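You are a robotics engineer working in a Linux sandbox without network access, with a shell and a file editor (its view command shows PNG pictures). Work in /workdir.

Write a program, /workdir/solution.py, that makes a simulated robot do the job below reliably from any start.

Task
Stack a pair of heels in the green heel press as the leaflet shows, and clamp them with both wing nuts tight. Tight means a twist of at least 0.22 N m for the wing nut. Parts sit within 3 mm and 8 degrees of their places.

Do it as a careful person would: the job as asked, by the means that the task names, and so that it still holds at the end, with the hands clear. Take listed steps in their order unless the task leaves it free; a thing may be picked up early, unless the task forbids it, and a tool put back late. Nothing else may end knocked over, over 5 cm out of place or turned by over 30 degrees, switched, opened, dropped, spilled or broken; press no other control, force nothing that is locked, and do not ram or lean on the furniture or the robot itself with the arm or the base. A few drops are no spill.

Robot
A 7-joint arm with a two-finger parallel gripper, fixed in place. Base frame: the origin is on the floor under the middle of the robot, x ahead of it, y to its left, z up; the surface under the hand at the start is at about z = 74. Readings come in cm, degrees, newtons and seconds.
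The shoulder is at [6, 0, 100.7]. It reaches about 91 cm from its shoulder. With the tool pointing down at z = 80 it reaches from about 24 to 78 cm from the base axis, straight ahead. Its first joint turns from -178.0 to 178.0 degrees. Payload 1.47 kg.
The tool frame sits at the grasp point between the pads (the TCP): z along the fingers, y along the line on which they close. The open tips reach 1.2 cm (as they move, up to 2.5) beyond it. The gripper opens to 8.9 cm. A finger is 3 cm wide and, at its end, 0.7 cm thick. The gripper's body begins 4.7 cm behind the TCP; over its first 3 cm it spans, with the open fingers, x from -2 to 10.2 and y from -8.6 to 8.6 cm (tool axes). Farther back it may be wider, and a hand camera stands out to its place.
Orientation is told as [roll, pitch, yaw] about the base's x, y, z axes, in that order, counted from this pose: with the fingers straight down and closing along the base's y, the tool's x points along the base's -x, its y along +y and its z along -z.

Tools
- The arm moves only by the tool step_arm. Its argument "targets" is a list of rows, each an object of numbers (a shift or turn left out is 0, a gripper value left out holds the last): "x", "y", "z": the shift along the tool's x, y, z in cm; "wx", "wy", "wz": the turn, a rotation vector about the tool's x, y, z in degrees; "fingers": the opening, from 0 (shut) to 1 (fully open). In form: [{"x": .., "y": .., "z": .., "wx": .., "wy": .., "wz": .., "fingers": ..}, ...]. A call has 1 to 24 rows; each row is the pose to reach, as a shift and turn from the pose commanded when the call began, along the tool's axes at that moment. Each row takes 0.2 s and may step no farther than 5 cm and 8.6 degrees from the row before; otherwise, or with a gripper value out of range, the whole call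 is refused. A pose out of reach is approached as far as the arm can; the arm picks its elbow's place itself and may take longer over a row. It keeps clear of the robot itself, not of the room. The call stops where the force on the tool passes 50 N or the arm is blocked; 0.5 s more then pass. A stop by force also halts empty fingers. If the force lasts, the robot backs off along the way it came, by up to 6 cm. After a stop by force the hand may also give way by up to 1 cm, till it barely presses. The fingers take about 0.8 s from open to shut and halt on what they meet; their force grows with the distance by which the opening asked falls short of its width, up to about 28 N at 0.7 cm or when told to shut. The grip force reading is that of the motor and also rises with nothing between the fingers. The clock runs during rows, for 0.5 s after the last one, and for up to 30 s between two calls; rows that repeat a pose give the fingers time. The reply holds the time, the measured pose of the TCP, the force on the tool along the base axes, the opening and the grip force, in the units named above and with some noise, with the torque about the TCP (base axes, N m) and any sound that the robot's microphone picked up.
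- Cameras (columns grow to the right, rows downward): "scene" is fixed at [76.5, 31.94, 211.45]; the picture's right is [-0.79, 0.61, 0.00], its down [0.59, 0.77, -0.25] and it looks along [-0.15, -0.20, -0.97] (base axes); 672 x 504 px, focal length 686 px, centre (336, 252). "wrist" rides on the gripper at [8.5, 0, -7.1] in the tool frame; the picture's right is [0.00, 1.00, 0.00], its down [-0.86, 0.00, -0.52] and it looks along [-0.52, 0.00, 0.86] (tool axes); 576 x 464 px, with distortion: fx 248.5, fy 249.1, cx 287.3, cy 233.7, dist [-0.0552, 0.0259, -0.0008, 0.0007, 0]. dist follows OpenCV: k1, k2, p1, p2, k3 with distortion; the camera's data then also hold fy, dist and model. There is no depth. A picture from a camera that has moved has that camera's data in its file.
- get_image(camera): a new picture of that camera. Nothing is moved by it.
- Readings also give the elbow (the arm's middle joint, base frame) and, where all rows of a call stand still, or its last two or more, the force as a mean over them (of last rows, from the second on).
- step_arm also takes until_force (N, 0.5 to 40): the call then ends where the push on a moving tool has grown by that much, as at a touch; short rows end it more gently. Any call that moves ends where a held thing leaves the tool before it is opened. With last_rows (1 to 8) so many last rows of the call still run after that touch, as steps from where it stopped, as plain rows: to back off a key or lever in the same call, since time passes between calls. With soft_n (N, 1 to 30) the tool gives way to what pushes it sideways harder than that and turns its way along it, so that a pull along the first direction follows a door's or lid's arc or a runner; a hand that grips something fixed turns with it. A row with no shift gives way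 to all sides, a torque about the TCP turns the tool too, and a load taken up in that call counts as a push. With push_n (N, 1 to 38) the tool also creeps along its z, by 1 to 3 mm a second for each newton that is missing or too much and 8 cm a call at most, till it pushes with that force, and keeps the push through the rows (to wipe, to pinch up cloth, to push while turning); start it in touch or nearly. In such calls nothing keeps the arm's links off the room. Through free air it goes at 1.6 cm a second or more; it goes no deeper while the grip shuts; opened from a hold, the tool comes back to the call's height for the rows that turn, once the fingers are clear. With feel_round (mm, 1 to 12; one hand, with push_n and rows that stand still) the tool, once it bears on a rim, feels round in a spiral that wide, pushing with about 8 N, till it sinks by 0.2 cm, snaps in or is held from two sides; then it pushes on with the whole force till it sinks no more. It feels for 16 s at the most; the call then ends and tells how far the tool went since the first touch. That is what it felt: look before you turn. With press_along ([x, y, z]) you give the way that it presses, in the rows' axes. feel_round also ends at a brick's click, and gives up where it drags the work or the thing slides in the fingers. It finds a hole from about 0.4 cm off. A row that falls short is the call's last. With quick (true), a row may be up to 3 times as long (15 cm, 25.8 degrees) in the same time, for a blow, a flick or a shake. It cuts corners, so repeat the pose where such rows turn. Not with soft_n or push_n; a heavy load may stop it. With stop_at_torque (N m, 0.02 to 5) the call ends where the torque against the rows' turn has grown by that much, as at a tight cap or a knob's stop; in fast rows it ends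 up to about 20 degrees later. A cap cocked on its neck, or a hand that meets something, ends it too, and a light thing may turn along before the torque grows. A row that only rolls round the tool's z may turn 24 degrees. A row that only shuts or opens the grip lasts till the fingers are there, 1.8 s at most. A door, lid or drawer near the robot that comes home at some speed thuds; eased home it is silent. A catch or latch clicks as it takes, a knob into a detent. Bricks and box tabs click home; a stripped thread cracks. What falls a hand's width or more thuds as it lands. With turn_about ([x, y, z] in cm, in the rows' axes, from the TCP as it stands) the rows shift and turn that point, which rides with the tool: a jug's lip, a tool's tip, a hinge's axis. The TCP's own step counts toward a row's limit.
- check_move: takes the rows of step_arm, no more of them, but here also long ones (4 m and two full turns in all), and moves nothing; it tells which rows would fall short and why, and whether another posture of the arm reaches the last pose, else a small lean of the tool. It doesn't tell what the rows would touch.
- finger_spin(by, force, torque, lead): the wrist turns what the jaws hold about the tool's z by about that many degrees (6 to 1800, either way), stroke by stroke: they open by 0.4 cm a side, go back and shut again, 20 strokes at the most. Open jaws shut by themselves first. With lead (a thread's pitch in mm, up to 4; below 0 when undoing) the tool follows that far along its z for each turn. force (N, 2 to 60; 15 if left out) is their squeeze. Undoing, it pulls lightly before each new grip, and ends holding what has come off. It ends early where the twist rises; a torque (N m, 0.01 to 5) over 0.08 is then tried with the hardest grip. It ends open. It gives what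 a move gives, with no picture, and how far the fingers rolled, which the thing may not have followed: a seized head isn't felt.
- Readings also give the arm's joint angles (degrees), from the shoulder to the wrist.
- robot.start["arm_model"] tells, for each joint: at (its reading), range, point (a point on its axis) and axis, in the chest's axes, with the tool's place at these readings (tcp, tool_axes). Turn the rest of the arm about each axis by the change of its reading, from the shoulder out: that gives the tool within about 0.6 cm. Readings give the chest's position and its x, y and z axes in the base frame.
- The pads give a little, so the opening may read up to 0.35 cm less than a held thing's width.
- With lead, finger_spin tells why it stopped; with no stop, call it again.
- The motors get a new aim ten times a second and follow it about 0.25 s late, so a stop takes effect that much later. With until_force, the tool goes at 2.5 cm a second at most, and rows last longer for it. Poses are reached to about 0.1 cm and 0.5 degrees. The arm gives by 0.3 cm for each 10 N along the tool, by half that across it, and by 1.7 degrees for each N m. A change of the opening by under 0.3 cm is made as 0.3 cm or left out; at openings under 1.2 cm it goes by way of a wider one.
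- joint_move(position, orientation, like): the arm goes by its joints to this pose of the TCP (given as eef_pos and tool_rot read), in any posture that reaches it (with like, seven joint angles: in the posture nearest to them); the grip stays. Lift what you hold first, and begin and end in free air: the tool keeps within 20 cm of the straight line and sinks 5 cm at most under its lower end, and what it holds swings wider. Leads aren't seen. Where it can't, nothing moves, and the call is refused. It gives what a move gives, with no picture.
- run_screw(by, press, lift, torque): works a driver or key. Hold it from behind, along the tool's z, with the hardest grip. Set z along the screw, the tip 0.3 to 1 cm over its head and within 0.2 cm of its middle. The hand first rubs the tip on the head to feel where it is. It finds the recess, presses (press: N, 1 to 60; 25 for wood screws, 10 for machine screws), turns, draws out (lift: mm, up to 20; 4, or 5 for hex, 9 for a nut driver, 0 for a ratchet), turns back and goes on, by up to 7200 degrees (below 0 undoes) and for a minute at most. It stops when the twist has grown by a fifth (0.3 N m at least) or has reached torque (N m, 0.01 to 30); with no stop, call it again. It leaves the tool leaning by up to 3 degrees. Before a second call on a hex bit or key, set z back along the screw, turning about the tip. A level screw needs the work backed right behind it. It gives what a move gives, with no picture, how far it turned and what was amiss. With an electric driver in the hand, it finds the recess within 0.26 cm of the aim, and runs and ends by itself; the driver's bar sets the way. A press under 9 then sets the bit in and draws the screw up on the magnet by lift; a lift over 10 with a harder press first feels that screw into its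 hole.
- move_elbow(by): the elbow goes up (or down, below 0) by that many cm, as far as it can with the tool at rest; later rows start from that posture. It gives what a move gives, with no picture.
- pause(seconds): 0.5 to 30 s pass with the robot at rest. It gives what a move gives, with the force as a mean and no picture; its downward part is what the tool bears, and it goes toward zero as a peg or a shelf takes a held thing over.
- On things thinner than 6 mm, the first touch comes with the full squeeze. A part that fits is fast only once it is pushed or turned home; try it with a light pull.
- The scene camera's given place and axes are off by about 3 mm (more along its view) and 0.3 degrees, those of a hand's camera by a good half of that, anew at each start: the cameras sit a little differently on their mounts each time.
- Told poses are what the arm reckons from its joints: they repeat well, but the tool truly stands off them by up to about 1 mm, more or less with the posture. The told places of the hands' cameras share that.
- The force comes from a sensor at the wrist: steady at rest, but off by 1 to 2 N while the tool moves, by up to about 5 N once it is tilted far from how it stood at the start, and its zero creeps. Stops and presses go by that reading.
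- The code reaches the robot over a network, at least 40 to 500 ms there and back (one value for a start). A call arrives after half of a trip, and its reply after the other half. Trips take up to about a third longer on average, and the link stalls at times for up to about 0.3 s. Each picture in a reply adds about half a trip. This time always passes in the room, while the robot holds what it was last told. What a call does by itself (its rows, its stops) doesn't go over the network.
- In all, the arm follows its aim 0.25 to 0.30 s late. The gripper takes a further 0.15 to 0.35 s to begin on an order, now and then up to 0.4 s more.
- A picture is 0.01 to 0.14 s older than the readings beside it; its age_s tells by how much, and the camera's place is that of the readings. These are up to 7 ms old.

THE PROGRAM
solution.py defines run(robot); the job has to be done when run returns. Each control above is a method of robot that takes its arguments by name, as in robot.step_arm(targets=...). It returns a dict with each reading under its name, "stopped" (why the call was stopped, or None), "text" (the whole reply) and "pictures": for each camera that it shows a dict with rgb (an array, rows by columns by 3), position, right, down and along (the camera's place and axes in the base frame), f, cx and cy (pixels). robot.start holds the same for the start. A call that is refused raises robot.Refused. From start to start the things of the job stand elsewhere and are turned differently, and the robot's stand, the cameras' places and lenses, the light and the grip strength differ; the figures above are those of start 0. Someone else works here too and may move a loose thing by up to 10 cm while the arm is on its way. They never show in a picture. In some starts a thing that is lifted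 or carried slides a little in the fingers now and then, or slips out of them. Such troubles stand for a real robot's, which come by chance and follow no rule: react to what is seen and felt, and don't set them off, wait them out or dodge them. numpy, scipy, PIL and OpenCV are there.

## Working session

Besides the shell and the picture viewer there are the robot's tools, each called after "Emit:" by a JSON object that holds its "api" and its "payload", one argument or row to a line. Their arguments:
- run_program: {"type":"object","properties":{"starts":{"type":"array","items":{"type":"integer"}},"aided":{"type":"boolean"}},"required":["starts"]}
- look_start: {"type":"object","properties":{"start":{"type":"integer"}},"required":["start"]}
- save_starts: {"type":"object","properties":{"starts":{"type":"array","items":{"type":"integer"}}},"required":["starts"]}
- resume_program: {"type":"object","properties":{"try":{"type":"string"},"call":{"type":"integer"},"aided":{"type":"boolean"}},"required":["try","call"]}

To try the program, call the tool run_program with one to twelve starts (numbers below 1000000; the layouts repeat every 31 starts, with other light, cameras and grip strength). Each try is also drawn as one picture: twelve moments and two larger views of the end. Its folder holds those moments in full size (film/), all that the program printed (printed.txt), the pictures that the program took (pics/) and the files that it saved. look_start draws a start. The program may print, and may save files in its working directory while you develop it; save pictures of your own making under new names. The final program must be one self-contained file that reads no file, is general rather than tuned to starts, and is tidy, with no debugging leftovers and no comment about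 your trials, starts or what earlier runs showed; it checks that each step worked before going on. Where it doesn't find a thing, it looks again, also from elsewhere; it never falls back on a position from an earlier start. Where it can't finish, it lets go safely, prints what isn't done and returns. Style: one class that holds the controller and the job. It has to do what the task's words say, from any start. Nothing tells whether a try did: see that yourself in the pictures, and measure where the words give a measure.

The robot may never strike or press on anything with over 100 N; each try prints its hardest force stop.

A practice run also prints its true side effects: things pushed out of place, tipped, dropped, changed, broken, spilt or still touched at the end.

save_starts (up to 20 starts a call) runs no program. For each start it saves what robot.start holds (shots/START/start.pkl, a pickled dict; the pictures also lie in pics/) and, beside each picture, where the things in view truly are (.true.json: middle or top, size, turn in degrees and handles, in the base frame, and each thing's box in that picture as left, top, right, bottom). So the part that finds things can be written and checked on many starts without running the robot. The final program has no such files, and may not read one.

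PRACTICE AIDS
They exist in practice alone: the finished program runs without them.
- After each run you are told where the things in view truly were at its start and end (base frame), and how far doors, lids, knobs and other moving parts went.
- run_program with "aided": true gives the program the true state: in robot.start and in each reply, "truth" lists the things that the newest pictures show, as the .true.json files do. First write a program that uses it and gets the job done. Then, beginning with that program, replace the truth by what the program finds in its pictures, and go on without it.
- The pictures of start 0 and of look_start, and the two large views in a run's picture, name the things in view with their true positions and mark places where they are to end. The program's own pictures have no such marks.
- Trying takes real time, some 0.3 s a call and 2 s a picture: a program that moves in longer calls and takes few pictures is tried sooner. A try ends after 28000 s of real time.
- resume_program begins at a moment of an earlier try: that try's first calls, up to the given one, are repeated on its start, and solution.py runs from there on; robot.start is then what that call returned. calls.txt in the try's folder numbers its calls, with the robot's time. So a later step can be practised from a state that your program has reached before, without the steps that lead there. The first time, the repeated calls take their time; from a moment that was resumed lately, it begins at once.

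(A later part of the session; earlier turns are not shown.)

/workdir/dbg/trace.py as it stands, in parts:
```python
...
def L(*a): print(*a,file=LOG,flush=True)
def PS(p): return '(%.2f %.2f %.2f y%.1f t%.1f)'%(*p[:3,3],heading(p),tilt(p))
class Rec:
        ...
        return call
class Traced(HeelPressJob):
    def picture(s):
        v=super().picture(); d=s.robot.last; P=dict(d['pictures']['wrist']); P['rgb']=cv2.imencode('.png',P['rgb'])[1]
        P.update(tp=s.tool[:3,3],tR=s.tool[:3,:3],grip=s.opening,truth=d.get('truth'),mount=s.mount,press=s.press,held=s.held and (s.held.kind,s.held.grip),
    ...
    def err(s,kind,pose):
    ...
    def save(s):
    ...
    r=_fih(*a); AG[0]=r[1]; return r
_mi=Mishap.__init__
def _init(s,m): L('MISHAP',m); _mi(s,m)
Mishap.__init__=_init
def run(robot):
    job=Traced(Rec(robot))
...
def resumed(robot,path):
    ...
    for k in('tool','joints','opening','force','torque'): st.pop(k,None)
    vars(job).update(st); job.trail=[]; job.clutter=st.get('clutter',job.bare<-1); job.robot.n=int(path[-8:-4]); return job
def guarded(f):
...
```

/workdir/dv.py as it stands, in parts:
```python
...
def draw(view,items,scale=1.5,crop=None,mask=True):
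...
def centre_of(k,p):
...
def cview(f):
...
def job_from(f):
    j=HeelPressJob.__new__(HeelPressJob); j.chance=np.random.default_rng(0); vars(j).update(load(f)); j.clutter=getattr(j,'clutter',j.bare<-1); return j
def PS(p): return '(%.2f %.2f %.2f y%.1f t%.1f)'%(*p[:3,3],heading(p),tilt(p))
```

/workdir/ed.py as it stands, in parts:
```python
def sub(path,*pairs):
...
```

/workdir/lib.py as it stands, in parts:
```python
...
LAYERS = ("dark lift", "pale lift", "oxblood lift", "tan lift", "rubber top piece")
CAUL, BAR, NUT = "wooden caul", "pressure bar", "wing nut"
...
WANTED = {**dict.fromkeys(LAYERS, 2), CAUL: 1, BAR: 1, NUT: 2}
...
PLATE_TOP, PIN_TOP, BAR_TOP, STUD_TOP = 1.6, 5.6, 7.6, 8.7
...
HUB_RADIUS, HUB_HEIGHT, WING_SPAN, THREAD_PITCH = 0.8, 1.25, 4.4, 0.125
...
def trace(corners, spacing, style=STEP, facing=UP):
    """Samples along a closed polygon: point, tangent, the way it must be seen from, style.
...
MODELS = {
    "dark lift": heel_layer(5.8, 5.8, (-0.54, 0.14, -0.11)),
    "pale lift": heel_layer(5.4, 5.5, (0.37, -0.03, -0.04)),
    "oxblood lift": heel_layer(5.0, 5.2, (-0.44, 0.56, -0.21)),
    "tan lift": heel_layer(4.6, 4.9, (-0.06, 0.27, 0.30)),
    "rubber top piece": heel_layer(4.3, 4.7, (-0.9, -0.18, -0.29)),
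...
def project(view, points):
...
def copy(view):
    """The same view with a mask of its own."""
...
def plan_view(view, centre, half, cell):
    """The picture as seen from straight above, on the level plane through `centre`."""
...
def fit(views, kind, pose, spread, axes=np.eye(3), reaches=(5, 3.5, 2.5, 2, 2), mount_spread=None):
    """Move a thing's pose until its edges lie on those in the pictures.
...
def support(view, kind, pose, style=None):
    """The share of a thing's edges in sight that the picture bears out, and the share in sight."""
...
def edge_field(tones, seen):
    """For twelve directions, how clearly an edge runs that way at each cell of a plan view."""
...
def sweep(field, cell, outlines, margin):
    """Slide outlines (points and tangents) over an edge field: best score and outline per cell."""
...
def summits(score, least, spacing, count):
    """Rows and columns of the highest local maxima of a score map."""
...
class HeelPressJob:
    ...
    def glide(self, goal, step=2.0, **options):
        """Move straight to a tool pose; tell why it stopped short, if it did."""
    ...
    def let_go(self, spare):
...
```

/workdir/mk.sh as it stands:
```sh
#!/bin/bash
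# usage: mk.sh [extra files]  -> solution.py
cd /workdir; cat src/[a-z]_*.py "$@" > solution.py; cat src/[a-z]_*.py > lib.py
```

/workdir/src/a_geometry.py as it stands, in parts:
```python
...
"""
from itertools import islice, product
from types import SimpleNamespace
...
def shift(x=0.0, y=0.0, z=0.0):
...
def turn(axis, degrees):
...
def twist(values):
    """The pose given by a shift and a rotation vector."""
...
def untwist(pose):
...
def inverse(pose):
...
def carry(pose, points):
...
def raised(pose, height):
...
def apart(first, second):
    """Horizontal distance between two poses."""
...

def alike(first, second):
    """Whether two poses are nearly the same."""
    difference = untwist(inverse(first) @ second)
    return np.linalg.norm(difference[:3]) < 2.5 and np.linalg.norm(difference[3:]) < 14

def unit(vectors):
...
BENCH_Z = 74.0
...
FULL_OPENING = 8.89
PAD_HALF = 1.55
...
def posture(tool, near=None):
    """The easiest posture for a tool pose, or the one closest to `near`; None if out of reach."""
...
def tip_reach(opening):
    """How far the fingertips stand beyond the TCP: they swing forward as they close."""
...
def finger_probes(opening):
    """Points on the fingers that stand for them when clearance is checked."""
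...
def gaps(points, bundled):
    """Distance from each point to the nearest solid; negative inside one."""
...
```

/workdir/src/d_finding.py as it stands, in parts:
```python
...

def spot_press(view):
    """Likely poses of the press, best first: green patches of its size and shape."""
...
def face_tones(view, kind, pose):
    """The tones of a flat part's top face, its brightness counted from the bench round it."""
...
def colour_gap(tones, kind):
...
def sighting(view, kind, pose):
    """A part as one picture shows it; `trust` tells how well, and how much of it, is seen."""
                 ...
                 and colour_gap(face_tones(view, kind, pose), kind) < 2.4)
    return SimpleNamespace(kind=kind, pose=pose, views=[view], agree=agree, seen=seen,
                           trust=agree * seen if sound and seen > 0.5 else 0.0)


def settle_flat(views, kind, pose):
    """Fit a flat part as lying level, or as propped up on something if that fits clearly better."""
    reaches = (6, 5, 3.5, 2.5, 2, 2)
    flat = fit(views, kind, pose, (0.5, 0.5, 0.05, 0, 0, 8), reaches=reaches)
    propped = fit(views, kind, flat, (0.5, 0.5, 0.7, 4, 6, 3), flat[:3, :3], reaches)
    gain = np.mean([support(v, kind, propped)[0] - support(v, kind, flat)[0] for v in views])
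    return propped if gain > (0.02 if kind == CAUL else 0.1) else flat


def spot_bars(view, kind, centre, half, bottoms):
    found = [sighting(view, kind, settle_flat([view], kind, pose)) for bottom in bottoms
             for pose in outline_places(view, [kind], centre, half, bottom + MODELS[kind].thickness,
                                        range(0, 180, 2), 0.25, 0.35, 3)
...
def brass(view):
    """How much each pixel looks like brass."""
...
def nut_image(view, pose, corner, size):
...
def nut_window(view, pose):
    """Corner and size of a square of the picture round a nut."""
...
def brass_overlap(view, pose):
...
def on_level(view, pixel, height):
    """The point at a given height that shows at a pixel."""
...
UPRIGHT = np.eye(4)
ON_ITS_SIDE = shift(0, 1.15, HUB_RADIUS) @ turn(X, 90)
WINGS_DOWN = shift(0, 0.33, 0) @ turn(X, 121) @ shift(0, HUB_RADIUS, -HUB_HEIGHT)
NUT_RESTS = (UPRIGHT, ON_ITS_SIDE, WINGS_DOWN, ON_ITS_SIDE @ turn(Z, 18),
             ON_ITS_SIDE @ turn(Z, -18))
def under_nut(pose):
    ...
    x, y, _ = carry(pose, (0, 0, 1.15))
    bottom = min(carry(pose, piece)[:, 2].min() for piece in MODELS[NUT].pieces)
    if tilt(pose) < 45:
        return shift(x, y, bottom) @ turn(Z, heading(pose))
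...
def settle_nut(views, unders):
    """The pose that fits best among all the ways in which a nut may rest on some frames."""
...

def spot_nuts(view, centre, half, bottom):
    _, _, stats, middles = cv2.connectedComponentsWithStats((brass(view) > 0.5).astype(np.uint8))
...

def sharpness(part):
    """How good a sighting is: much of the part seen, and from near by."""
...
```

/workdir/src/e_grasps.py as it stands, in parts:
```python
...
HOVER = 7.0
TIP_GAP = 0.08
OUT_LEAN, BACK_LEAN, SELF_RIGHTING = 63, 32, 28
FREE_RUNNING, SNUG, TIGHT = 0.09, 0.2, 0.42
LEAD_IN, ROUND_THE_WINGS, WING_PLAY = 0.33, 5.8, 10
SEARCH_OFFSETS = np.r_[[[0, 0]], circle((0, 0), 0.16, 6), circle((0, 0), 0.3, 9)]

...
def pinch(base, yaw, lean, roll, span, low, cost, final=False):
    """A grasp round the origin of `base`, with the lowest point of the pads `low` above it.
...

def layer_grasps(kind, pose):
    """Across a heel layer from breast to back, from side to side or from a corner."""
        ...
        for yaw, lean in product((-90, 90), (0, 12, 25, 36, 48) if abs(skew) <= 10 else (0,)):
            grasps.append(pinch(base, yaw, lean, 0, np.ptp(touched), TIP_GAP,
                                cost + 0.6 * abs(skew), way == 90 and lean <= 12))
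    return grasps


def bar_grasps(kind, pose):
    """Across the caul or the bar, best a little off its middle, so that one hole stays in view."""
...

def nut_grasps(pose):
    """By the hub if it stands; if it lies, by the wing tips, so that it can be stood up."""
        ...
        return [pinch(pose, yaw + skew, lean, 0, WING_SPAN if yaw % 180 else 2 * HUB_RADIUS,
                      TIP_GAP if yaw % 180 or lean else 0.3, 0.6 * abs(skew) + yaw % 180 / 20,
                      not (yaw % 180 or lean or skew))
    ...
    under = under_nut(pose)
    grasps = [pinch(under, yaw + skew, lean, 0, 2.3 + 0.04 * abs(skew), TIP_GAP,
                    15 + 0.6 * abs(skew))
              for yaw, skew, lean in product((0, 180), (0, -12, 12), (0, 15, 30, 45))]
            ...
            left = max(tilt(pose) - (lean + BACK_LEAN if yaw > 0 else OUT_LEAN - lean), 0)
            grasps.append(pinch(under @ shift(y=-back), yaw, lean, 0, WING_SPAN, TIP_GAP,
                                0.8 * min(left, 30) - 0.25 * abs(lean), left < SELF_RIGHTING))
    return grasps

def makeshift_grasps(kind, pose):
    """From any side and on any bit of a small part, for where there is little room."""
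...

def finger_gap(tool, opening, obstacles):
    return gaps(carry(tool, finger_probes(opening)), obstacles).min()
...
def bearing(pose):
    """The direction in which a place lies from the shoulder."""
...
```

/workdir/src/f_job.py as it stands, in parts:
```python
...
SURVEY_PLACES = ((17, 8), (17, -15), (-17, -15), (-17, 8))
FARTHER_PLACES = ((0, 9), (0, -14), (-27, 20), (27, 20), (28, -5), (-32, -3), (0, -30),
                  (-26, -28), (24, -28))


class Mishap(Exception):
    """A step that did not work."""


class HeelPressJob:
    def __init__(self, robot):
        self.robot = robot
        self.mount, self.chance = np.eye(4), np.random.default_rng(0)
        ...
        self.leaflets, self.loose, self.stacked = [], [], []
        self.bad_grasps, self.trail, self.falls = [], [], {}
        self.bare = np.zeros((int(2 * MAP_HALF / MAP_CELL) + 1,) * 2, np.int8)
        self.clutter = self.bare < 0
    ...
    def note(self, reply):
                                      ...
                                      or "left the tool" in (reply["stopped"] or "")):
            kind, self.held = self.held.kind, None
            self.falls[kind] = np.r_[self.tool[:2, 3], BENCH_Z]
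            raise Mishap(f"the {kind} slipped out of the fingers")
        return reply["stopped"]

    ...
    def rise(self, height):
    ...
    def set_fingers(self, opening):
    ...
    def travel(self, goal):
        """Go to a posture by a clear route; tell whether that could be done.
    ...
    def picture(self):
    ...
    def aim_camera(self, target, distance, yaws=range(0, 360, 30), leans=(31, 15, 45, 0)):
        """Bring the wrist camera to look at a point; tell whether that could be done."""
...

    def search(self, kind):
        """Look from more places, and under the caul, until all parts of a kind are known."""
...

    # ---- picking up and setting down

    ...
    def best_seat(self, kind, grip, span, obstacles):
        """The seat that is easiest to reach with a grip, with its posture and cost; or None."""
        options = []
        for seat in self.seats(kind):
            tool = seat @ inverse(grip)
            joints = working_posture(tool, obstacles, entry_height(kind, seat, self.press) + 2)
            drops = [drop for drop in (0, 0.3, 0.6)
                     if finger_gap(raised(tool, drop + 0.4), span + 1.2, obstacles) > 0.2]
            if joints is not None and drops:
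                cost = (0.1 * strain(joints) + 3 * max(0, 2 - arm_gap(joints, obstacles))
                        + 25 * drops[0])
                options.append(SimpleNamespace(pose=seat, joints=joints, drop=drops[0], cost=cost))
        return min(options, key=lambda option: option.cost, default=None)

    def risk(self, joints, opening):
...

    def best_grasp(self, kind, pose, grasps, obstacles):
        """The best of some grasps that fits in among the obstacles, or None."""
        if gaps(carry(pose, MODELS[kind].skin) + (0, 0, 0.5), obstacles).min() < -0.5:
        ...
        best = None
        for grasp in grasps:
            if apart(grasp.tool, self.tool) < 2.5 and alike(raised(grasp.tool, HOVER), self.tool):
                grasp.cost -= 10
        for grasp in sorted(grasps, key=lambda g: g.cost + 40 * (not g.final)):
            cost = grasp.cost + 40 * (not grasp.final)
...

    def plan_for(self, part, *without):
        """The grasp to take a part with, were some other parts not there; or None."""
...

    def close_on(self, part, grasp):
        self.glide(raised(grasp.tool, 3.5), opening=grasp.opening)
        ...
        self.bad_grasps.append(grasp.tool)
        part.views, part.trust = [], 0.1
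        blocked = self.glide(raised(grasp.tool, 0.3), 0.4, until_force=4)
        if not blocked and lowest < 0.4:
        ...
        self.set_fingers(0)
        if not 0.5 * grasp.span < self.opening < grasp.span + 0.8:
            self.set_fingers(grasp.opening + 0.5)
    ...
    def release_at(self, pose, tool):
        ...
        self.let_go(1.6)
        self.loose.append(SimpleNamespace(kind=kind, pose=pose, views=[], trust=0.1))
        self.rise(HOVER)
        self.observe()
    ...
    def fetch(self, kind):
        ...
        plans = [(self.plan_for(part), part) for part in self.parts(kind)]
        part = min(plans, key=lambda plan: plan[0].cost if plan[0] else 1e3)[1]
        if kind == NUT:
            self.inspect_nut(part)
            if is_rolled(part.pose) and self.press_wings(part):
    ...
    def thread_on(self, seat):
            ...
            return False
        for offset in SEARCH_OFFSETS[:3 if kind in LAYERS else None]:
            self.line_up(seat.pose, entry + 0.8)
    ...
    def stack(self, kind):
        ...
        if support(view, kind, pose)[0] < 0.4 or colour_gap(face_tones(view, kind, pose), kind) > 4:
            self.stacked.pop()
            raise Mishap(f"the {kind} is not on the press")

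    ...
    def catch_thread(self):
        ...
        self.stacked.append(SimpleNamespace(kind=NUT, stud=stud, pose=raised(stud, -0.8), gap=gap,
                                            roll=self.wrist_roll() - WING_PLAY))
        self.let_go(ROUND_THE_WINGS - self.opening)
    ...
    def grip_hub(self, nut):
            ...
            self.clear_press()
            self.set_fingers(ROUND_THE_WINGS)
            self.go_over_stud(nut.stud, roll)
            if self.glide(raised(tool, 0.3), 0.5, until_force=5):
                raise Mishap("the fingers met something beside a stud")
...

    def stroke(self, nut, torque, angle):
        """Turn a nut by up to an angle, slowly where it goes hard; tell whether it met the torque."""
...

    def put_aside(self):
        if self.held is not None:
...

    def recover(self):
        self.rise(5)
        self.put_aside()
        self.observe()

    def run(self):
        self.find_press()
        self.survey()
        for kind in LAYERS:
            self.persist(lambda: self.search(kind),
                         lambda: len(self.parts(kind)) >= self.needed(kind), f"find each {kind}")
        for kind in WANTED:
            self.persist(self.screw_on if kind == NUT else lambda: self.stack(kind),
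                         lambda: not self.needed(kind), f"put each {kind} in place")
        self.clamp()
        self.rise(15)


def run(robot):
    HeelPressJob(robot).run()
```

```bash
cd /workdir && cat > /tmp/p1.py <<'EOF'
from ed import sub
sub('d_finding.py',
(("def settle_flat","def spot_bars"),'''def settle_flat(views, kind, pose):
    """Fit a flat part as lying level, or as propped up on something if that fits clearly better."""
    reaches = (6, 5, 3.5, 2.5, 2, 2)
    flat = fit(views, kind, pose, (0.5, 0.5, 0.05, 0, 0, 8), reaches=reaches)
    propped = fit(views, kind, flat, (0.5, 0.5, 0.7, 4, 6, 3), flat[:3, :3], reaches)
    gain = np.mean([support(v, kind, propped)[0] - support(v, kind, flat)[0] for v in views])
    propped = raised(propped, max(0, BENCH_Z - 0.05 - heights(kind, propped).min()))
    moved = abs(heights(kind, propped) - heights(kind, flat)).max()
    return propped if (gain > 0.02 if kind == CAUL else gain > 0.1 and moved > 0.4) else flat


'''),
('''def spot_press(view):''','''def heights(kind, pose):
    return carry(pose, MODELS[kind].skin)[:, 2]


def spot_press(view):'''),
('''    bottom = min(carry(pose, piece)[:, 2].min() for piece in MODELS[NUT].pieces)
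''','''    bottom = min(carry(pose, piece)[:, 2].min() for piece in MODELS[NUT].pieces)
'''),
(("def spot_nuts","def sharpness"),'''def nut_places(view, centre, half, bottom):
    """For each patch of brass, the frames on which a nut would cover it in each of its rests."""
    _, _, stats, middles = cv2.connectedComponentsWithStats((brass(view) > 0.5).astype(np.uint8))
    for area, middle in zip(stats[1:, cv2.CC_STAT_AREA], middles[1:]):
        x, y, _ = point = on_level(view, middle, bottom + 1)
        size = area * ((point - view.eye[:3, 3]) @ view.eye[:3, 2] / view.focal[0]) ** 2
        if not 1.8 < size < 14 or abs(point[:2] - centre[:2]).max() > half:
            continue
        unders = []
        for rest in NUT_RESTS[:3]:
            poses = []
            for yaw in range(0, 360, 15):
                pose = shift(x, y, bottom) @ turn(Z, yaw) @ rest
                corner, width = nut_window(view, pose)
                drawn = np.argwhere(nut_image(view, pose, corner, width)).mean(0)[::-1] + corner
                poses.append(shift(*(point - on_level(view, drawn, bottom + 1))) @ pose)
            unders.append(max(poses, key=lambda pose: brass_overlap(view, pose)) @ inverse(rest))
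        yield unders


def spot_nuts(view, centre, half, bottom):
    found = []
    for unders in nut_places(view, centre, half, bottom):
        part = sighting(view, NUT, settle_nut([view], unders))
        if part.trust and all(apart(part.pose, other.pose) > 2 for other in found):
            found.append(part)
    return found


def leaning_places(view, kind, centre, half):
    """Poses at which one face of a flat part, tilted any way and at any height, matches edges."""
    cell, rim = 0.3, MODELS[kind].top[::2, :6] * (1, 1, 0, 1, 1, 0)
    yaws, ways = (range(0, 360, 15), range(0, 180, 30)) if kind in LAYERS else (range(0, 180, 2), [0])
    warps = [size * turn(Z, yaw - way)[:3, :3] * (1, squash, 1) @ turn(Z, way)[:3, :3]
             for size, squash, yaw, way in product((0.92, 1.02, 1.13), (1.13, 1, 0.85, 0.7, 0.55),
                                                   yaws, ways) if squash != 1 or way == 0]
    outlines = [(rim[:, :3] @ warp.T, rim[:, 3:] @ warp.T) for warp in warps]
    margin = int(1.3 * abs(rim).max() / cell) + 1
    tones, seen, points = plan_view(view, centre, half + margin * cell, cell)
    score, which = sweep(edge_field(tones, seen), cell, outlines, margin)
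    for row, column in summits(score, 0.3, 2, 40):
        matched = points[row + margin, column + margin] + outlines[which[row, column]][0]
        matched = carry(inverse(view.eye), matched)
        _, turns, shifts, _ = cv2.solvePnPGeneric(rim[:, :3].copy(), matched[:, :2] / matched[:, 2:],
                                                  np.eye(3), None, flags=cv2.SOLVEPNP_IPPE)
        for rotation, origin in zip(turns, shifts):
            yield (view.eye @ twist(np.r_[origin.ravel(), np.degrees(rotation.ravel())])
                   @ shift(z=-MODELS[kind].thickness))


def has_its_colour(view, kind, pose):
    """Whether a part's colour shows at a pose, in whatever light falls on it there."""
    if kind == NUT:
        return brass_overlap(view, pose) > 0.4
    tones = face_tones(view, kind, pose)
    tones[0] -= np.clip(tones[0] - MODELS[kind].colour[0], -0.5, 0.1)
    return colour_gap(tones, kind) < 1.8


def has_room(kind, pose, obstacles):
    """Whether a part could be at a pose without being inside the bench or a known thing."""
    skin = carry(pose, MODELS[kind].skin)
    core = 0.6 * skin + 0.4 * skin.mean(0)
    return skin[:, 2].min() > BENCH_Z - 0.4 and gaps(core, obstacles).min() > -0.25


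def spot_fallen(views, kind, centre, obstacles):
    """The pose of a part that lies anyhow near a place, from pictures on all sides; or None."""
    guesses = []
    for view in views:
        if kind == NUT:
            poses = (under @ rest for bottom in (0, PLATE_TOP, 4.5, BAR_TOP)
                     for unders in nut_places(view, centre, 14, BENCH_Z + bottom)
                     for under, rest in zip(unders, NUT_RESTS))
        else:
            poses = leaning_places(view, kind, centre, 14)
        poses = (pose for pose in poses if has_its_colour(view, kind, pose))
        for pose in islice(poses, 36 if kind == NUT else 12):
            ray = unit(pose[:3, 3] - view.eye[:3, 3])
            guesses += [shift(*depth * ray) @ pose for depth in (-1, 0, 1)]
    rated = []
    for guess in guesses:
        pose = fit(views, kind, guess, (1, 1, 1, 12, 12, 12), reaches=(9, 7, 5, 4, 3, 2.5, 2))
        if has_room(kind, pose, obstacles) and sum(has_its_colour(v, kind, pose) for v in views) > 1:
            agree, seen = np.array([support(view, kind, pose) for view in views]).T
            rated.append((agree @ seen / (seen.sum() + 0.3), pose))
    agree, pose = max(rated, key=lambda entry: entry[0], default=(0, None))
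    DEBUG.append(sorted(rated, key=lambda entry: -entry[0]))
    if agree < 0.4:
        return None
    if kind != NUT and pose[2, 2] < 0:
        return pose @ shift(z=MODELS[kind].thickness) @ turn(Y, 180)
    return pose


DEBUG = []


'''))
sub('e_grasps.py',
(("FREE_RUNNING, SNUG","SEARCH_OFFSETS"),'''FREE_RUNNING, SNUG, TIGHT = 0.09, 0.2, 0.42
LEAD_IN, SEATED, ROUND_THE_WINGS, WING_PLAY = 0.33, 0.035, 5.8, 10
'''),
('''def layer_grasps(kind, pose):''','''def biting(grasps, points):
    """The grasps whose pads reach well down over the places at which they first touch a part."""
    kept = []
    for grasp in grasps:
        x, y, z = carry(inverse(grasp.tool), points).T
        depth = tip_reach(grasp.span) - z
        y, depth = (values[(abs(x) < PAD_HALF) & (depth > 0)] for values in (y, depth))
        bite = min(depth[side > side.max() - 0.04].max() for side in (y, -y)) if len(y) else 0
        grasp.cost += 60 * max(0, 0.48 - bite)
        kept += [grasp] * bool(bite > 0.22)
    return kept


def layer_grasps(kind, pose, low):'''),
('''np.ptp(touched), TIP_GAP,
                                cost + 0.6 * abs(skew), way == 90 and lean <= 12))
    return grasps
''','''np.ptp(touched), low,
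                                cost + 0.6 * abs(skew), way == 90 and lean <= 12))
    return biting(grasps, carry(pose, model.top[:, :3]))
'''),
('def nut_grasps(pose):','def nut_grasps(pose, low):'),
('TIP_GAP if yaw % 180 or lean else 0.3,','low if yaw % 180 or lean else 0.3,'),
('''2.3 + 0.04 * abs(skew), TIP_GAP,
                    15 + 0.6 * abs(skew))''','''2.3 + 0.04 * abs(skew), low, 15 + 0.6 * abs(skew))'''),
('0, WING_SPAN, TIP_GAP,\n','0, WING_SPAN, low,\n'),
(("def makeshift_grasps","def finger_gap"),'''def makeshift_grasps(kind, pose, low):
    """From any side and on any bit of a part, for where there is little room."""
    points = carry(pose, MODELS[kind].skin)
    under = shift(*points.mean(0)[:2], points[:, 2].min())
    grasps = []
    for yaw, lean, roll, back in product(range(0, 360, 15), range(-45, 61, 15), (0, -8, 8),
                                         (0, 1, 2, -1, -2)):
        base = under @ turn(Z, yaw) @ shift(back)
        local = carry(inverse(pinch(base, 0, lean, 0, 3, low, 0).tool), points)
        local = local[(abs(local[:, 0]) < PAD_HALF) & (local[:, 2] < tip_reach(3))]
        if len(local) < 6:
            continue
        left, right = local[local[:, 1].argsort()[[0, -1]]]
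        span, middle = right[1] - left[1], (right[1] + left[1]) / 2
        if 0.75 < span < FULL_OPENING - 1 and span * abs(roll) < 26:
            slant = np.hypot(*(right - left)[::2]) / span
            grasps.append(pinch(base @ shift(y=-middle), 0, lean, roll, span, low,
                                25 + 8 * abs(back) + 25 * slant))
    return grasps if kind == NUT else biting(grasps, points)


def ways_to_rest(kind):
    """How a part may be set down on a place: its pose when let go, its pose at rest, a cost."""
    ways = [(UPRIGHT, UPRIGHT, 0)]
    if kind == NUT:
        for side, rock in product((-1, 1), (8, 16, 22, SELF_RIGHTING)):
            rim = shift(y=-side * HUB_RADIUS)
            ways.append((rim @ turn(X, side * rock) @ inverse(rim), UPRIGHT, 3 * rock))
        return ways + [(rest @ turn(Z, half), rest, 500)
                       for rest, half in product((ON_ITS_SIDE, WINGS_DOWN), (0, 180))]
    for way, rock in product(range(0, 360, 45 if kind in LAYERS else 180), (10, 20, 35, 50, 65)):
        rocked = turn(Z, way) @ turn(X, rock) @ turn(Z, -way)
        ways.append((raised(rocked, -heights(kind, rocked).min()), UPRIGHT, 100 + 5 * rock))
    return ways


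def grasps_for(kind, pose, low=TIP_GAP):
    if kind == NUT:
        return nut_grasps(pose, low)
    return layer_grasps(kind, pose, low) if kind in LAYERS else bar_grasps(kind, pose)


'''))
sub('f_job.py',
('''class Mishap(Exception):
    """A step that did not work."""


class HeelPressJob:
''','''Mishap = RuntimeError  # raised by a step that did not work


class HeelPressJob:
    """The controller of the arm and the job that it does."""

'''),
('''(-26, -28), (24, -28))


Mishap''','''(-26, -28), (24, -28))
Mishap'''),
('''            kind, self.held = self.held.kind, None
            self.falls[kind] = np.r_[self.tool[:2, 3], BENCH_Z]
            raise Mishap(f"the {kind} slipped out of the fingers")
''','''            lost, self.held = self.held, None
            self.falls[lost.kind] = self.tool @ lost.grip
            self.set_fingers(lost.width + 0.5)
            raise Mishap(f"the {lost.kind} slipped out of the fingers")
'''),
(("    def search(self, kind)","    # ---- picking up"),'''    def all_known(self, kind):
        return len(self.parts(kind)) >= self.needed(kind)

    def search(self, kind):
        """Look from more places, under the caul and on the press, for the parts of a kind."""
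        for caul in [] if self.all_known(kind) else self.parts(CAUL):
            if caul.pose[2, 3] > BENCH_Z + 0.2:
                self.move_away(caul)
        for place in FARTHER_PLACES + SURVEY_PLACES:
            if not self.all_known(kind):
                self.look_at(carry(self.press, (*place, 0)), 26)
        for place in [self.press, self.rack] + self.bad_grasps[-2:]:
            if place is not None:
                self.hunt(kind, place)

    def hunt(self, kind, place):
        """Look from all sides for a missing part that may have fallen anyhow near a place."""
        centre, views = np.r_[place[:2, 3], BENCH_Z + 3], []
        for yaw in bearing(place) + np.array([-135, -45, 45, 135]):
            if self.all_known(kind):
                return
            if self.aim_camera(centre, 32 if kind in (CAUL, BAR) else 25,
                               (yaw - 25, yaw, yaw + 25), (0, 12, 24)):
                self.set_fingers(FULL_OPENING)
                views.append(self.picture())
                self.observe(copy(views[-1]))
        pose = None if self.all_known(kind) else spot_fallen(views, kind, centre, self.obstacles())
        if pose is None:
            return
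        seats = [seat for seat in self.seats(kind) if kind != NUT and alike(seat, pose, 0.3, 4)]
        if seats:
            self.stacked.append(SimpleNamespace(kind=kind, pose=seats[0]))
        else:
            self.loose.append(unseen(kind, pose, fallen=True))

'''),
('''    def best_grasp(self, kind, pose, grasps, obstacles):
        """The best of some grasps that fits in among the obstacles, or None."""''',
'''    def best_grasp(self, kind, pose, grasps, obstacles):
        """The best of some grasps that fits in among the obstacles, or None."""'''),
('''        for grasp in grasps:
            if apart(grasp.tool, self.tool) < 2.5 and alike(raised(grasp.tool, HOVER), self.tool):
                grasp.cost -= 10
''',''),
(("    def plan_for","    def close_on"),'''    def plan_for(self, part, *without, bonus=10):
        """The grasp to take a part with, were some other parts not there; or None.

        Grasps that the hand already stands over get a bonus.
        """
        kind, pose, obstacles = part.kind, part.pose, self.obstacles((part,) + without)

        def best(grasps):
            for grasp in grasps:
                if apart(grasp.tool, self.tool) < 2.5:
                    grasp.cost -= bonus * alike(raised(grasp.tool, HOVER), self.tool)
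            return self.best_grasp(kind, pose, grasps, obstacles)

        low = 0.27 if part.fallen else TIP_GAP
        plans = [best(grasps_for(kind, pose, low))]
        if (part.fallen or kind not in (CAUL, BAR)) and (plans[0] is None or plans[0].cost > 75):
            lows = np.arange(low, np.ptp(heights(kind, pose)) - 0.3, 0.8) if part.fallen else [low]
            plans += [best(makeshift_grasps(kind, pose, low)) for low in lows]
        return min(filter(None, plans), key=lambda plan: plan.cost, default=None)

    def pick(self, part):
        """Take up a part, after a last look at it from just above."""
        for looks in range(7):
            grasp = self.plan_for(part, bonus=10 * max(looks, 1))
            if grasp is None:
                raise Mishap(f"the {part.kind} cannot be got at")
            hover = raised(grasp.tool, HOVER)
            if alike(self.tool, hover):
                return self.close_on(part, grasp)
            if not self.travel(posture(hover, grasp.joints)):
                self.bad_grasps += [grasp.tool] * 2
                continue
            self.observe()
            if not any(part is other for other in self.loose):
                raise Mishap(f"the {part.kind} is no longer where it was")
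        raise Mishap(f"the {part.kind} was not made out well enough")

'''),
('''        if not 0.5 * grasp.span < self.opening < grasp.span + 0.8:''',
'''        if not (0.25 if part.kind == NUT else grasp.span / 2) < self.opening < grasp.span + 0.8:'''),
('''        options = []
        for release, rest, cost in ways_to_rest(kind):
            tool = release @ inverse(self.held.grip)
            drop = max(0, 0.05 - carry(tool, finger_probes(self.opening))[:, 2].min())
            if tool[2, 2] > -0.4 or drop > 0.7:
                continue
            points = places[:, None] + carry(rest, MODELS[kind].skin[::3]) * (1, 1, 0)
            costs = (effort + cost + 60 * drop
                     + 0.05 * np.linalg.norm(untwist(inverse(self.tool) @ tool)[3:]))
            options += [(costs[i], places[i], raised(tool, drop), rest)
                        for i in np.nonzero(room[self.map_cells(points)].min(1) > 0.7)[0]]
''','''        ways, options = [], []
        for release, rest, cost in ways_to_rest(kind):
            tool = release @ inverse(self.held.grip)
            drop = max(0, 0.05 - carry(tool, finger_probes(self.opening))[:, 2].min())
            if tool[2, 2] < -0.4 and drop < 0.7:
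                ways.append((cost + 60 * drop + 40 * (tool[2, 2] > -0.6), raised(tool, drop), rest))
        ways = sorted(ways, key=lambda way: way[0])[:None if kind == NUT else 3]
        for (cost, tool, rest), yaw in product(ways, range(0, 360, 15)):
            tool, rest = turn(Z, yaw) @ tool, turn(Z, yaw) @ rest
            points = places[:, None] + carry(rest, MODELS[kind].skin[::3]) * (1, 1, 0)
            costs = effort + cost + 0.05 * np.linalg.norm(untwist(inverse(self.tool) @ tool)[3:])
            options += [(costs[i], places[i], tool, rest)
                        for i in np.nonzero(room[self.map_cells(points)].min(1) > 0.7)[0]]
'''),
(' + 40 * (tool[2, 2] > -0.6)',''),
('''        self.loose.append(SimpleNamespace(kind=kind, pose=pose, views=[], trust=0.1))
''','''        self.loose.append(unseen(kind, pose))
'''),
('''        part = min(plans, key=lambda plan: plan[0].cost if plan[0] else 1e3)[1]
        if kind == NUT:
''','''        _, part = min(plans, key=lambda p: p[0].cost - 1e3 * p[1].fallen if p[0] else 1e3)
        if kind == NUT and not part.fallen:
'''),
('''            self.stacked.pop()
            raise Mishap''','''            self.falls[kind] = self.stacked.pop().pose
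            raise Mishap'''),
('''roll=self.wrist_roll() - WING_PLAY))''','''roll=self.wrist_roll() - WING_PLAY, snags=0))'''),
('''            self.set_fingers(ROUND_THE_WINGS)
            raise Mishap("the fingers did not close''','''            self.set_fingers(ROUND_THE_WINGS)
            nut.roll += 70
            raise Mishap("the fingers did not close'''),
(("    def stroke(","    def put_aside"),'''    def wind(self, end, torque, zero, step):
        """Roll the wrist on to `end`, slowly where it goes hard; tell whether it met the torque."""
        stopped = False
        for _ in range(30):
            if self.wrist_roll() > (150 if stopped else end - 2):
                break
            load = self.torque[2] - zero
            if stopped or load > FREE_RUNNING - 0.02:
                if self.roll_wrist(self.wrist_roll() + 16, 0.7,
                                   stop_at_torque=max(torque - load, 0.03)):
                    return True
                stopped = False
            else:
                stopped = self.roll_wrist(min(self.wrist_roll() + 23 * step, end), step,
                                          stop_at_torque=FREE_RUNNING)
        return False

    def stroke(self, nut, torque, angle):
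        """Turn a nut by up to an angle; tell whether it came tight.

        `gap` counts down its way to the bar. A nut that sticks before it is there is eased off.
        """
        zero = self.grip_hub(nut)
        start = self.wrist_roll()
        if nut.gap > SEATED:
            torque = TIGHT + 0.06 * nut.snags
        tight = self.wind(min(start + angle + WING_PLAY, 110), torque, zero,
                          12 if nut.gap > 0.1 else 2.5)
        nut.roll = self.wrist_roll() - WING_PLAY
        if tight and nut.snags < 6 and nut.gap - THREAD_PITCH * (nut.roll - start) / 360 > SEATED:
            self.roll_wrist(max(nut.roll - 70, -155), 7)
            nut.roll, nut.snags, tight = self.wrist_roll() + WING_PLAY, nut.snags + 1, False
        nut.gap -= THREAD_PITCH * (nut.roll - start) / 360
        self.set_fingers(ROUND_THE_WINGS)
        return tight

    def clamp(self):
        """Run both nuts down to just above the bar, then tighten them by turns."""
        nuts = [part for part in self.stacked[::-1] if part.kind == NUT]
        for nut in nuts:
            for _ in range(24):
                angle = (nut.gap - 0.05) / THREAD_PITCH * 360
                if angle < 15 or self.stroke(nut, TIGHT, angle):
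                    break
        for torque in (SNUG, TIGHT, TIGHT):
            for _ in range(14):
                nuts.reverse()
                if all([self.stroke(nut, torque, 60) for nut in nuts]):
                    break
            else:
                raise Mishap("the wing nuts did not come tight")
        self.clamped = True

'''),
('''        self.bad_grasps, self.trail, self.falls = [], [], {}
''','''        self.bad_grasps, self.trail, self.falls, self.clamped = [], [], {}, False
'''),
(("    def recover(",None),'''    def recover(self):
        """Back off, empty the hand and find out where a part that fell is lying now."""
        self.rise(5)
        self.put_aside()
        self.observe()
        for part in [part for part in self.loose if part.fallen and not part.trust]:
            self.forget(part)
            self.falls[part.kind] = part.pose
        while self.falls:
            self.hunt(*self.falls.popitem())

    def work(self):
        self.find_press()
        self.survey()
        for kind in LAYERS:
            self.persist(lambda: self.search(kind), lambda: self.all_known(kind),
                         f"find each {kind}")
        for kind in WANTED:
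            self.persist(self.screw_on if kind == NUT else lambda: self.stack(kind),
                         lambda: not self.needed(kind), f"put each {kind} in place")
        self.persist(self.clamp, lambda: self.clamped, "tighten the wing nuts")

    def run(self):
        try:
            self.work()
        except Mishap as mishap:
            left = [kind for kind in WANTED
                    if sum(part.kind == kind for part in self.stacked) < WANTED[kind]]
            print(f"Stopped: {mishap}. Not in place: {', '.join(left) or 'nothing'}. "
                  "The heels are not clamped.")
        for step in (self.put_aside, lambda: self.rise(15)):
            with suppress(Mishap):
                step()


def run(robot):
    HeelPressJob(robot).run()
'''),
('''        part.views, part.trust = [], 0.1
        blocked''','''        part.views, part.trust = [], 0.0
        blocked'''),
)
sub('a_geometry.py',
('from itertools','from contextlib import suppress\nfrom itertools'),
('''def alike(first, second):''','''def alike(first, second, distance=2.5, angle=14):'''),
('''    return np.linalg.norm(difference[:3]) < 2.5 and np.linalg.norm(difference[3:]) < 14''',
 '''    return np.linalg.norm(difference[:3]) < distance and np.linalg.norm(difference[3:]) < angle'''))
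sub('d_finding.py',
('''agree=agree, seen=seen,
                           trust=agree * seen if sound and seen > 0.5 else 0.0)
''','''agree=agree, fallen=False,
                           trust=agree * seen if sound and seen > 0.5 else 0.0)


def unseen(kind, pose, fallen=False):
    """A part that is taken to be at a pose; a `fallen` one may lie on or against anything."""
    return SimpleNamespace(kind=kind, pose=pose, views=[], trust=0.1, fallen=fallen)
'''))
s=open('dbg/trace.py').read()
s=s.replace('''_mi=Mishap.__init__
def _init(s,m): L('MISHAP',m); _mi(s,m)
Mishap.__init__=_init
''','''class Mishap(Exception):
    def __init__(s,m): L('MISHAP',m); super().__init__(m)
_sf=spot_fallen
def spot_fallen(views,kind,centre,obstacles):
    t=_time.process_time(); r=_sf(views,kind,centre,obstacles); L('HUNT',kind,'views',len(views),centre,r is not None and PS(r),[round(a,2) for a,_ in DEBUG[-1][:6]],'cpu %.0f'%(_time.process_time()-t),r is not None and JOB[0].err(kind,r),'call',JOB[0].robot.n); return r
JOB=[None]
''').replace('''class Traced(HeelPressJob):
''','''class Traced(HeelPressJob):
    def __init__(s,r): super().__init__(r); JOB[0]=s
''').replace("vars(job).update(st);","vars(job).update(st); [setattr(p,'fallen',getattr(p,'fallen',False)) for p in job.loose]; [setattr(p,'snags',0) for p in job.stacked];")
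open('dbg/trace.py','w').write(s)
s=open('dv.py').read()
s=s.replace("j.clutter=getattr(j,'clutter',j.bare<-1); return j","j.clutter=getattr(j,'clutter',j.bare<-1); [setattr(p,'fallen',getattr(p,'fallen',False)) for p in j.loose]; return j")
open('dv.py','w').write(s)
EOF
python /tmp/p1.py 2>&1 || (cp /tmp/p1.py . && python p1.py); rm -f p1.py; ./mk.sh dbg/trace.py; python -c "import lib"; grep -n "\.seen" src/*.py; cat t12.py | head -40; ls runs/027_start67/*.pkl | tail -22 | xargs -n1 basename | tr '\n' ' '
```

```text
import sys
from dv import *
def offline(n):
    f=f'v/tjob{n}.pkl'
    j=HeelPressJob.__new__(HeelPressJob)
    if os.path.exists(f) and 'new' not in sys.argv: vars(j).update(load(f)); return j
    d=load(f'shots/{n}/start.pkl'); j.__init__(SimpleNamespace(start=d)); V=start_views(n); T=truth(n)
    P=lambda t: shift(*t['centre'][:2],74)@turn(Z,t['yaw'])
    r=[t for t in T if t['name']=='bar rest']; b=[t for t in T if t['name']==BAR]
    j.rack=P(r[0]) if r else P(b[0])@shift(y=-3.3)
    g=max([x for v in V for x in spot_press(v)],key=lambda a:a[0])[1]
    if carry(inverse(g),j.rack[:3,3])[1]<0: g=g@turn(Z,180)
    j.press=g; j.leaflets=spot_leaflets(V,g)
    for t in T:
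        k=t['name']
        if k in LAYERS: p=P(t)@shift(y=-(BREAST_Y+MODELS[k].length/2))
        elif k in (CAUL,BAR): p=raised(P(t),t['centre'][2]-74-MODELS[k].thickness/2)
        elif k==NUT: p=P(t)@(UPRIGHT if t['tilt']<45 else ON_ITS_SIDE)
        else: continue
        j.loose.append(SimpleNamespace(kind=k,pose=p,views=[],trust=1))
    j.robot=None; pickle.dump(vars(j),open(f,'wb')); return j
if __name__=='__main__':
  for n in range(int(sys.argv[1]),31,2):
    j=offline(n); out=[]
    nuts=j.parts(NUT); others=[p for p in j.loose if p.kind!=NUT]
    worst=[]
    for p in others*('all' in sys.argv):
        g=j.plan_for(p,*j.parts(CAUL))
        worst.append('-' if g is None else 'F' if g.final else 'r')
        if g is None: out.append(p.kind+PS(p.pose))
    j.loose=nuts
    j.stacked=[SimpleNamespace(kind=CAUL,pose=j.press@shift(z=5.6)),SimpleNamespace(kind=BAR,pose=j.press@shift(z=6.8))]
    for p in nuts:
        g=j.plan_for(p)
        out.append('t%.0f '%(tilt(p.pose))+('NONE'+PS(p.pose) if g is None else '%s c%.0f l%.0f s%.0f w%.1f'%('F' if g.final else 'r',g.cost,180-tilt(g.tool),strain(g.joints),g.span)))
    print(n,len(j.leaflets),''.join(worst),out,flush=True)
c0473.pkl c0475.pkl c0477.pkl c0479.pkl state0019.pkl state0040.pkl state0061.pkl state0083.pkl state0104.pkl state0119.pkl state0135.pkl state0160.pkl state0181.pkl state0211.pkl state0239.pkl state0267.pkl state0295.pkl state0323.pkl state0369.pkl state0397.pkl state0425.pkl state0453.pkl 
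```

```bash
cd /workdir && rm -f v/tjob*.pkl && sed -i 's/views=\[\],trust=1))/views=[],trust=1,fallen=False))/' t12.py && grep -c "def hunt" src/f_job.py && cat > t17.py <<'EOF'
import sys
from dv import *
run,state,kind=sys.argv[1:4]; kind=[k for k in WANTED if k.startswith(kind)][0]
j=job_from(f'runs/{run}/state{int(state):04d}.pkl')
V=[cview(f'runs/{run}/c{int(n):04d}.pkl') for n in sys.argv[4:]]
j.loose=[unseen(k,p) for k,p in V[-1][1]['loose']]; j.stacked=[unseen(k,p) for k,p in V[-1][1]['stacked']]
views=[v for v,_ in V]; c=np.r_[on_level(views[-1],views[-1].centre,77)] if 'C' in os.environ else np.r_[j.press[:2,3],77]
t=time.time(); p=spot_fallen(views,kind,c,j.obstacles()); print('t %.1f'%(time.time()-t),p is not None and PS(p),[(round(a,2),PS(q)) for a,q in lib.DEBUG[-1][:5]],len(lib.DEBUG[-1]))
if p is not None: print(centre_of(kind,p))
print([(t['centre'],t['yaw'],t['tilt']) for t in V[-1][1]['truth'] or [] if t['name']==kind])
ims=[draw(v,[(kind,p)] if p is not None else [],2,(c if p is None else p[:3,3],95),False) for v in views]
cv2.imwrite('v/a.png',np.hstack(ims))
EOF
python t17.py 027_start67 135 ox 119 121; cp v/a.png v/b.png; ls runs/027_start87/c00[5-9]*.pkl runs/027_start87/state00*| xargs -n1 basename | tr '\n' ' '
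```

```text
1
t 1.2 False [] 0
[([53.1, 7.2, 77.4], 106.0, 29), ([76.7, 32.2, 74.4], 18.0, 0)]
c0056.pkl c0060.pkl c0062.pkl c0064.pkl c0073.pkl c0075.pkl c0083.pkl c0091.pkl c0093.pkl state0019.pkl state0030.pkl state0046.pkl state0060.pkl state0073.pkl state0091.pkl 
```

```bash
cd /workdir && cat > t18.py <<'EOF'
import sys
from dv import *
run,state,kind=sys.argv[1:4]; kind=[k for k in WANTED if k.startswith(kind)][0]
j=job_from(f'runs/{run}/state{int(state):04d}.pkl'); ims=[]
for n in sys.argv[4:]:
    v,P=cview(f'runs/{run}/c{int(n):04d}.pkl'); c=np.r_[j.press[:2,3],77]
    T=min([t for t in P['truth'] if t['name']==kind],key=lambda t:np.linalg.norm(np.array(t['centre'])-c))
    ps=list(leaning_places(v,kind,c,14)); print(n,len(ps),T['centre'],T['yaw'],T['tilt'])
    near=[]
    for i,p in enumerate(ps):
        d=np.linalg.norm(project(v,centre_of(kind,p))-project(v,np.array(T['centre'])))
        if d<14: near.append(p); print('  ',i,'%.0f'%d,PS(p),face_tones(v,kind,p),has_its_colour(v,kind,p)) if len(near)<7 else 0
    ims.append(draw(v,[(kind,p) for p in near[:1]],2,(T['centre'],95),False))
cv2.imwrite('v/a.png',np.hstack(ims))
EOF
python t18.py 027_start67 135 ox 119 121
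```

```text
119 80 [53.1, 7.2, 77.4] 106.0 29
   4 5 (54.71 7.57 78.28 y103.2 t30.3) [-0.41  0.55 -0.18] True
   5 2 (53.91 7.32 79.30 y101.5 t94.0) [-0.36  0.55 -0.18] True
   35 14 (51.02 6.12 75.23 y-144.6 t59.3) [-0.33  0.51 -0.17] True
121 0 [53.1, 7.2, 77.4] 106.0 29
```

View /workdir/v/a.png

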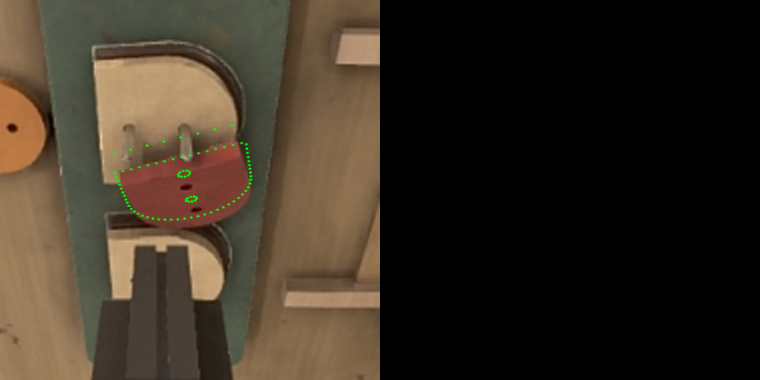

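```bash
cd /workdir && cat > dbg/drop.py <<'EOF'

class Stop(Exception): pass
class Dropper(Traced):
    chance_of_drop=.55; kinds=list(WANTED); do_clamp=False
    def maybe_drop(s,seat,entry):
        key=(s.held.kind,s.needed(s.held.kind))
        if key in s.dropped or key[0] not in s.kinds: return
        s.dropped.add(key); r=s.rng
        if r.random()>s.chance_of_drop: return
        if r.random()<.5: off=np.r_[r.normal(0,.35,2),r.uniform(.6,2)]; rot=r.normal(0,4,3)
        else: off=np.r_[r.uniform(-5,5,2),r.uniform(3.5,6)]; rot=np.r_[r.normal(0,7,2),r.uniform(-35,35)]
        if key[0] in LAYERS and abs(off[:2]).max()>1.5: off[2]+=2
        pose=shift(*off)@raised(seat,entry)@twist(np.r_[0,0,0,rot])
        s.glide(raised(s.tool,max(off[2]-1.5,0.1))); s.glide(pose@inverse(s.held.grip))
        lost=s.held; L('DROP',lost.kind,off,rot); s.let_go(2.5); s.falls[lost.kind]=s.tool@lost.grip; raise Mishap('dropped on purpose')
    def line_up(s,seat,height):
        s.maybe_drop(seat,height-.8); return super().line_up(seat,height)
    def hunt(s,kind,place):
        s.save(); L('hunt starts',kind,s.robot.n); super().hunt(kind,place)
        if not s.all_known(kind): raise Stop('hunt failed')
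    def persist(s,step,done,aim):
        s.tries=0; return super().persist(step,done,aim)
    def recover(s):
        s.tries+=1
        if s.tries>6: raise Stop('too many mishaps')
        super().recover()
    def clamp(s):
        if s.do_clamp: return super().clamp()
        s.clamped=True
def run(robot):
    job=Dropper(Rec(robot)); job.dropped=set(); job.rng=np.random.default_rng(int(robot.start['pictures']['scene']['rgb'].sum()))
    guarded(job.run); L('END cpu %.0f'%_time.process_time())
EOF
./mk.sh dbg/trace.py dbg/drop.py; cat > lg.sh <<'EOF'
#!/bin/bash
# usage: lg.sh RUNPREFIX [pattern]
for d in runs/$1*; do echo "== $d"; grep -E "${2:-DROP|HUNT|MISHAP|Error|Stop|END}" $d/log.txt | grep -v "on purpose" | cut -c1-${W:-190} | head -${N:-30}; done
EOF
chmod +x lg.sh
```

```text
(no output)
```

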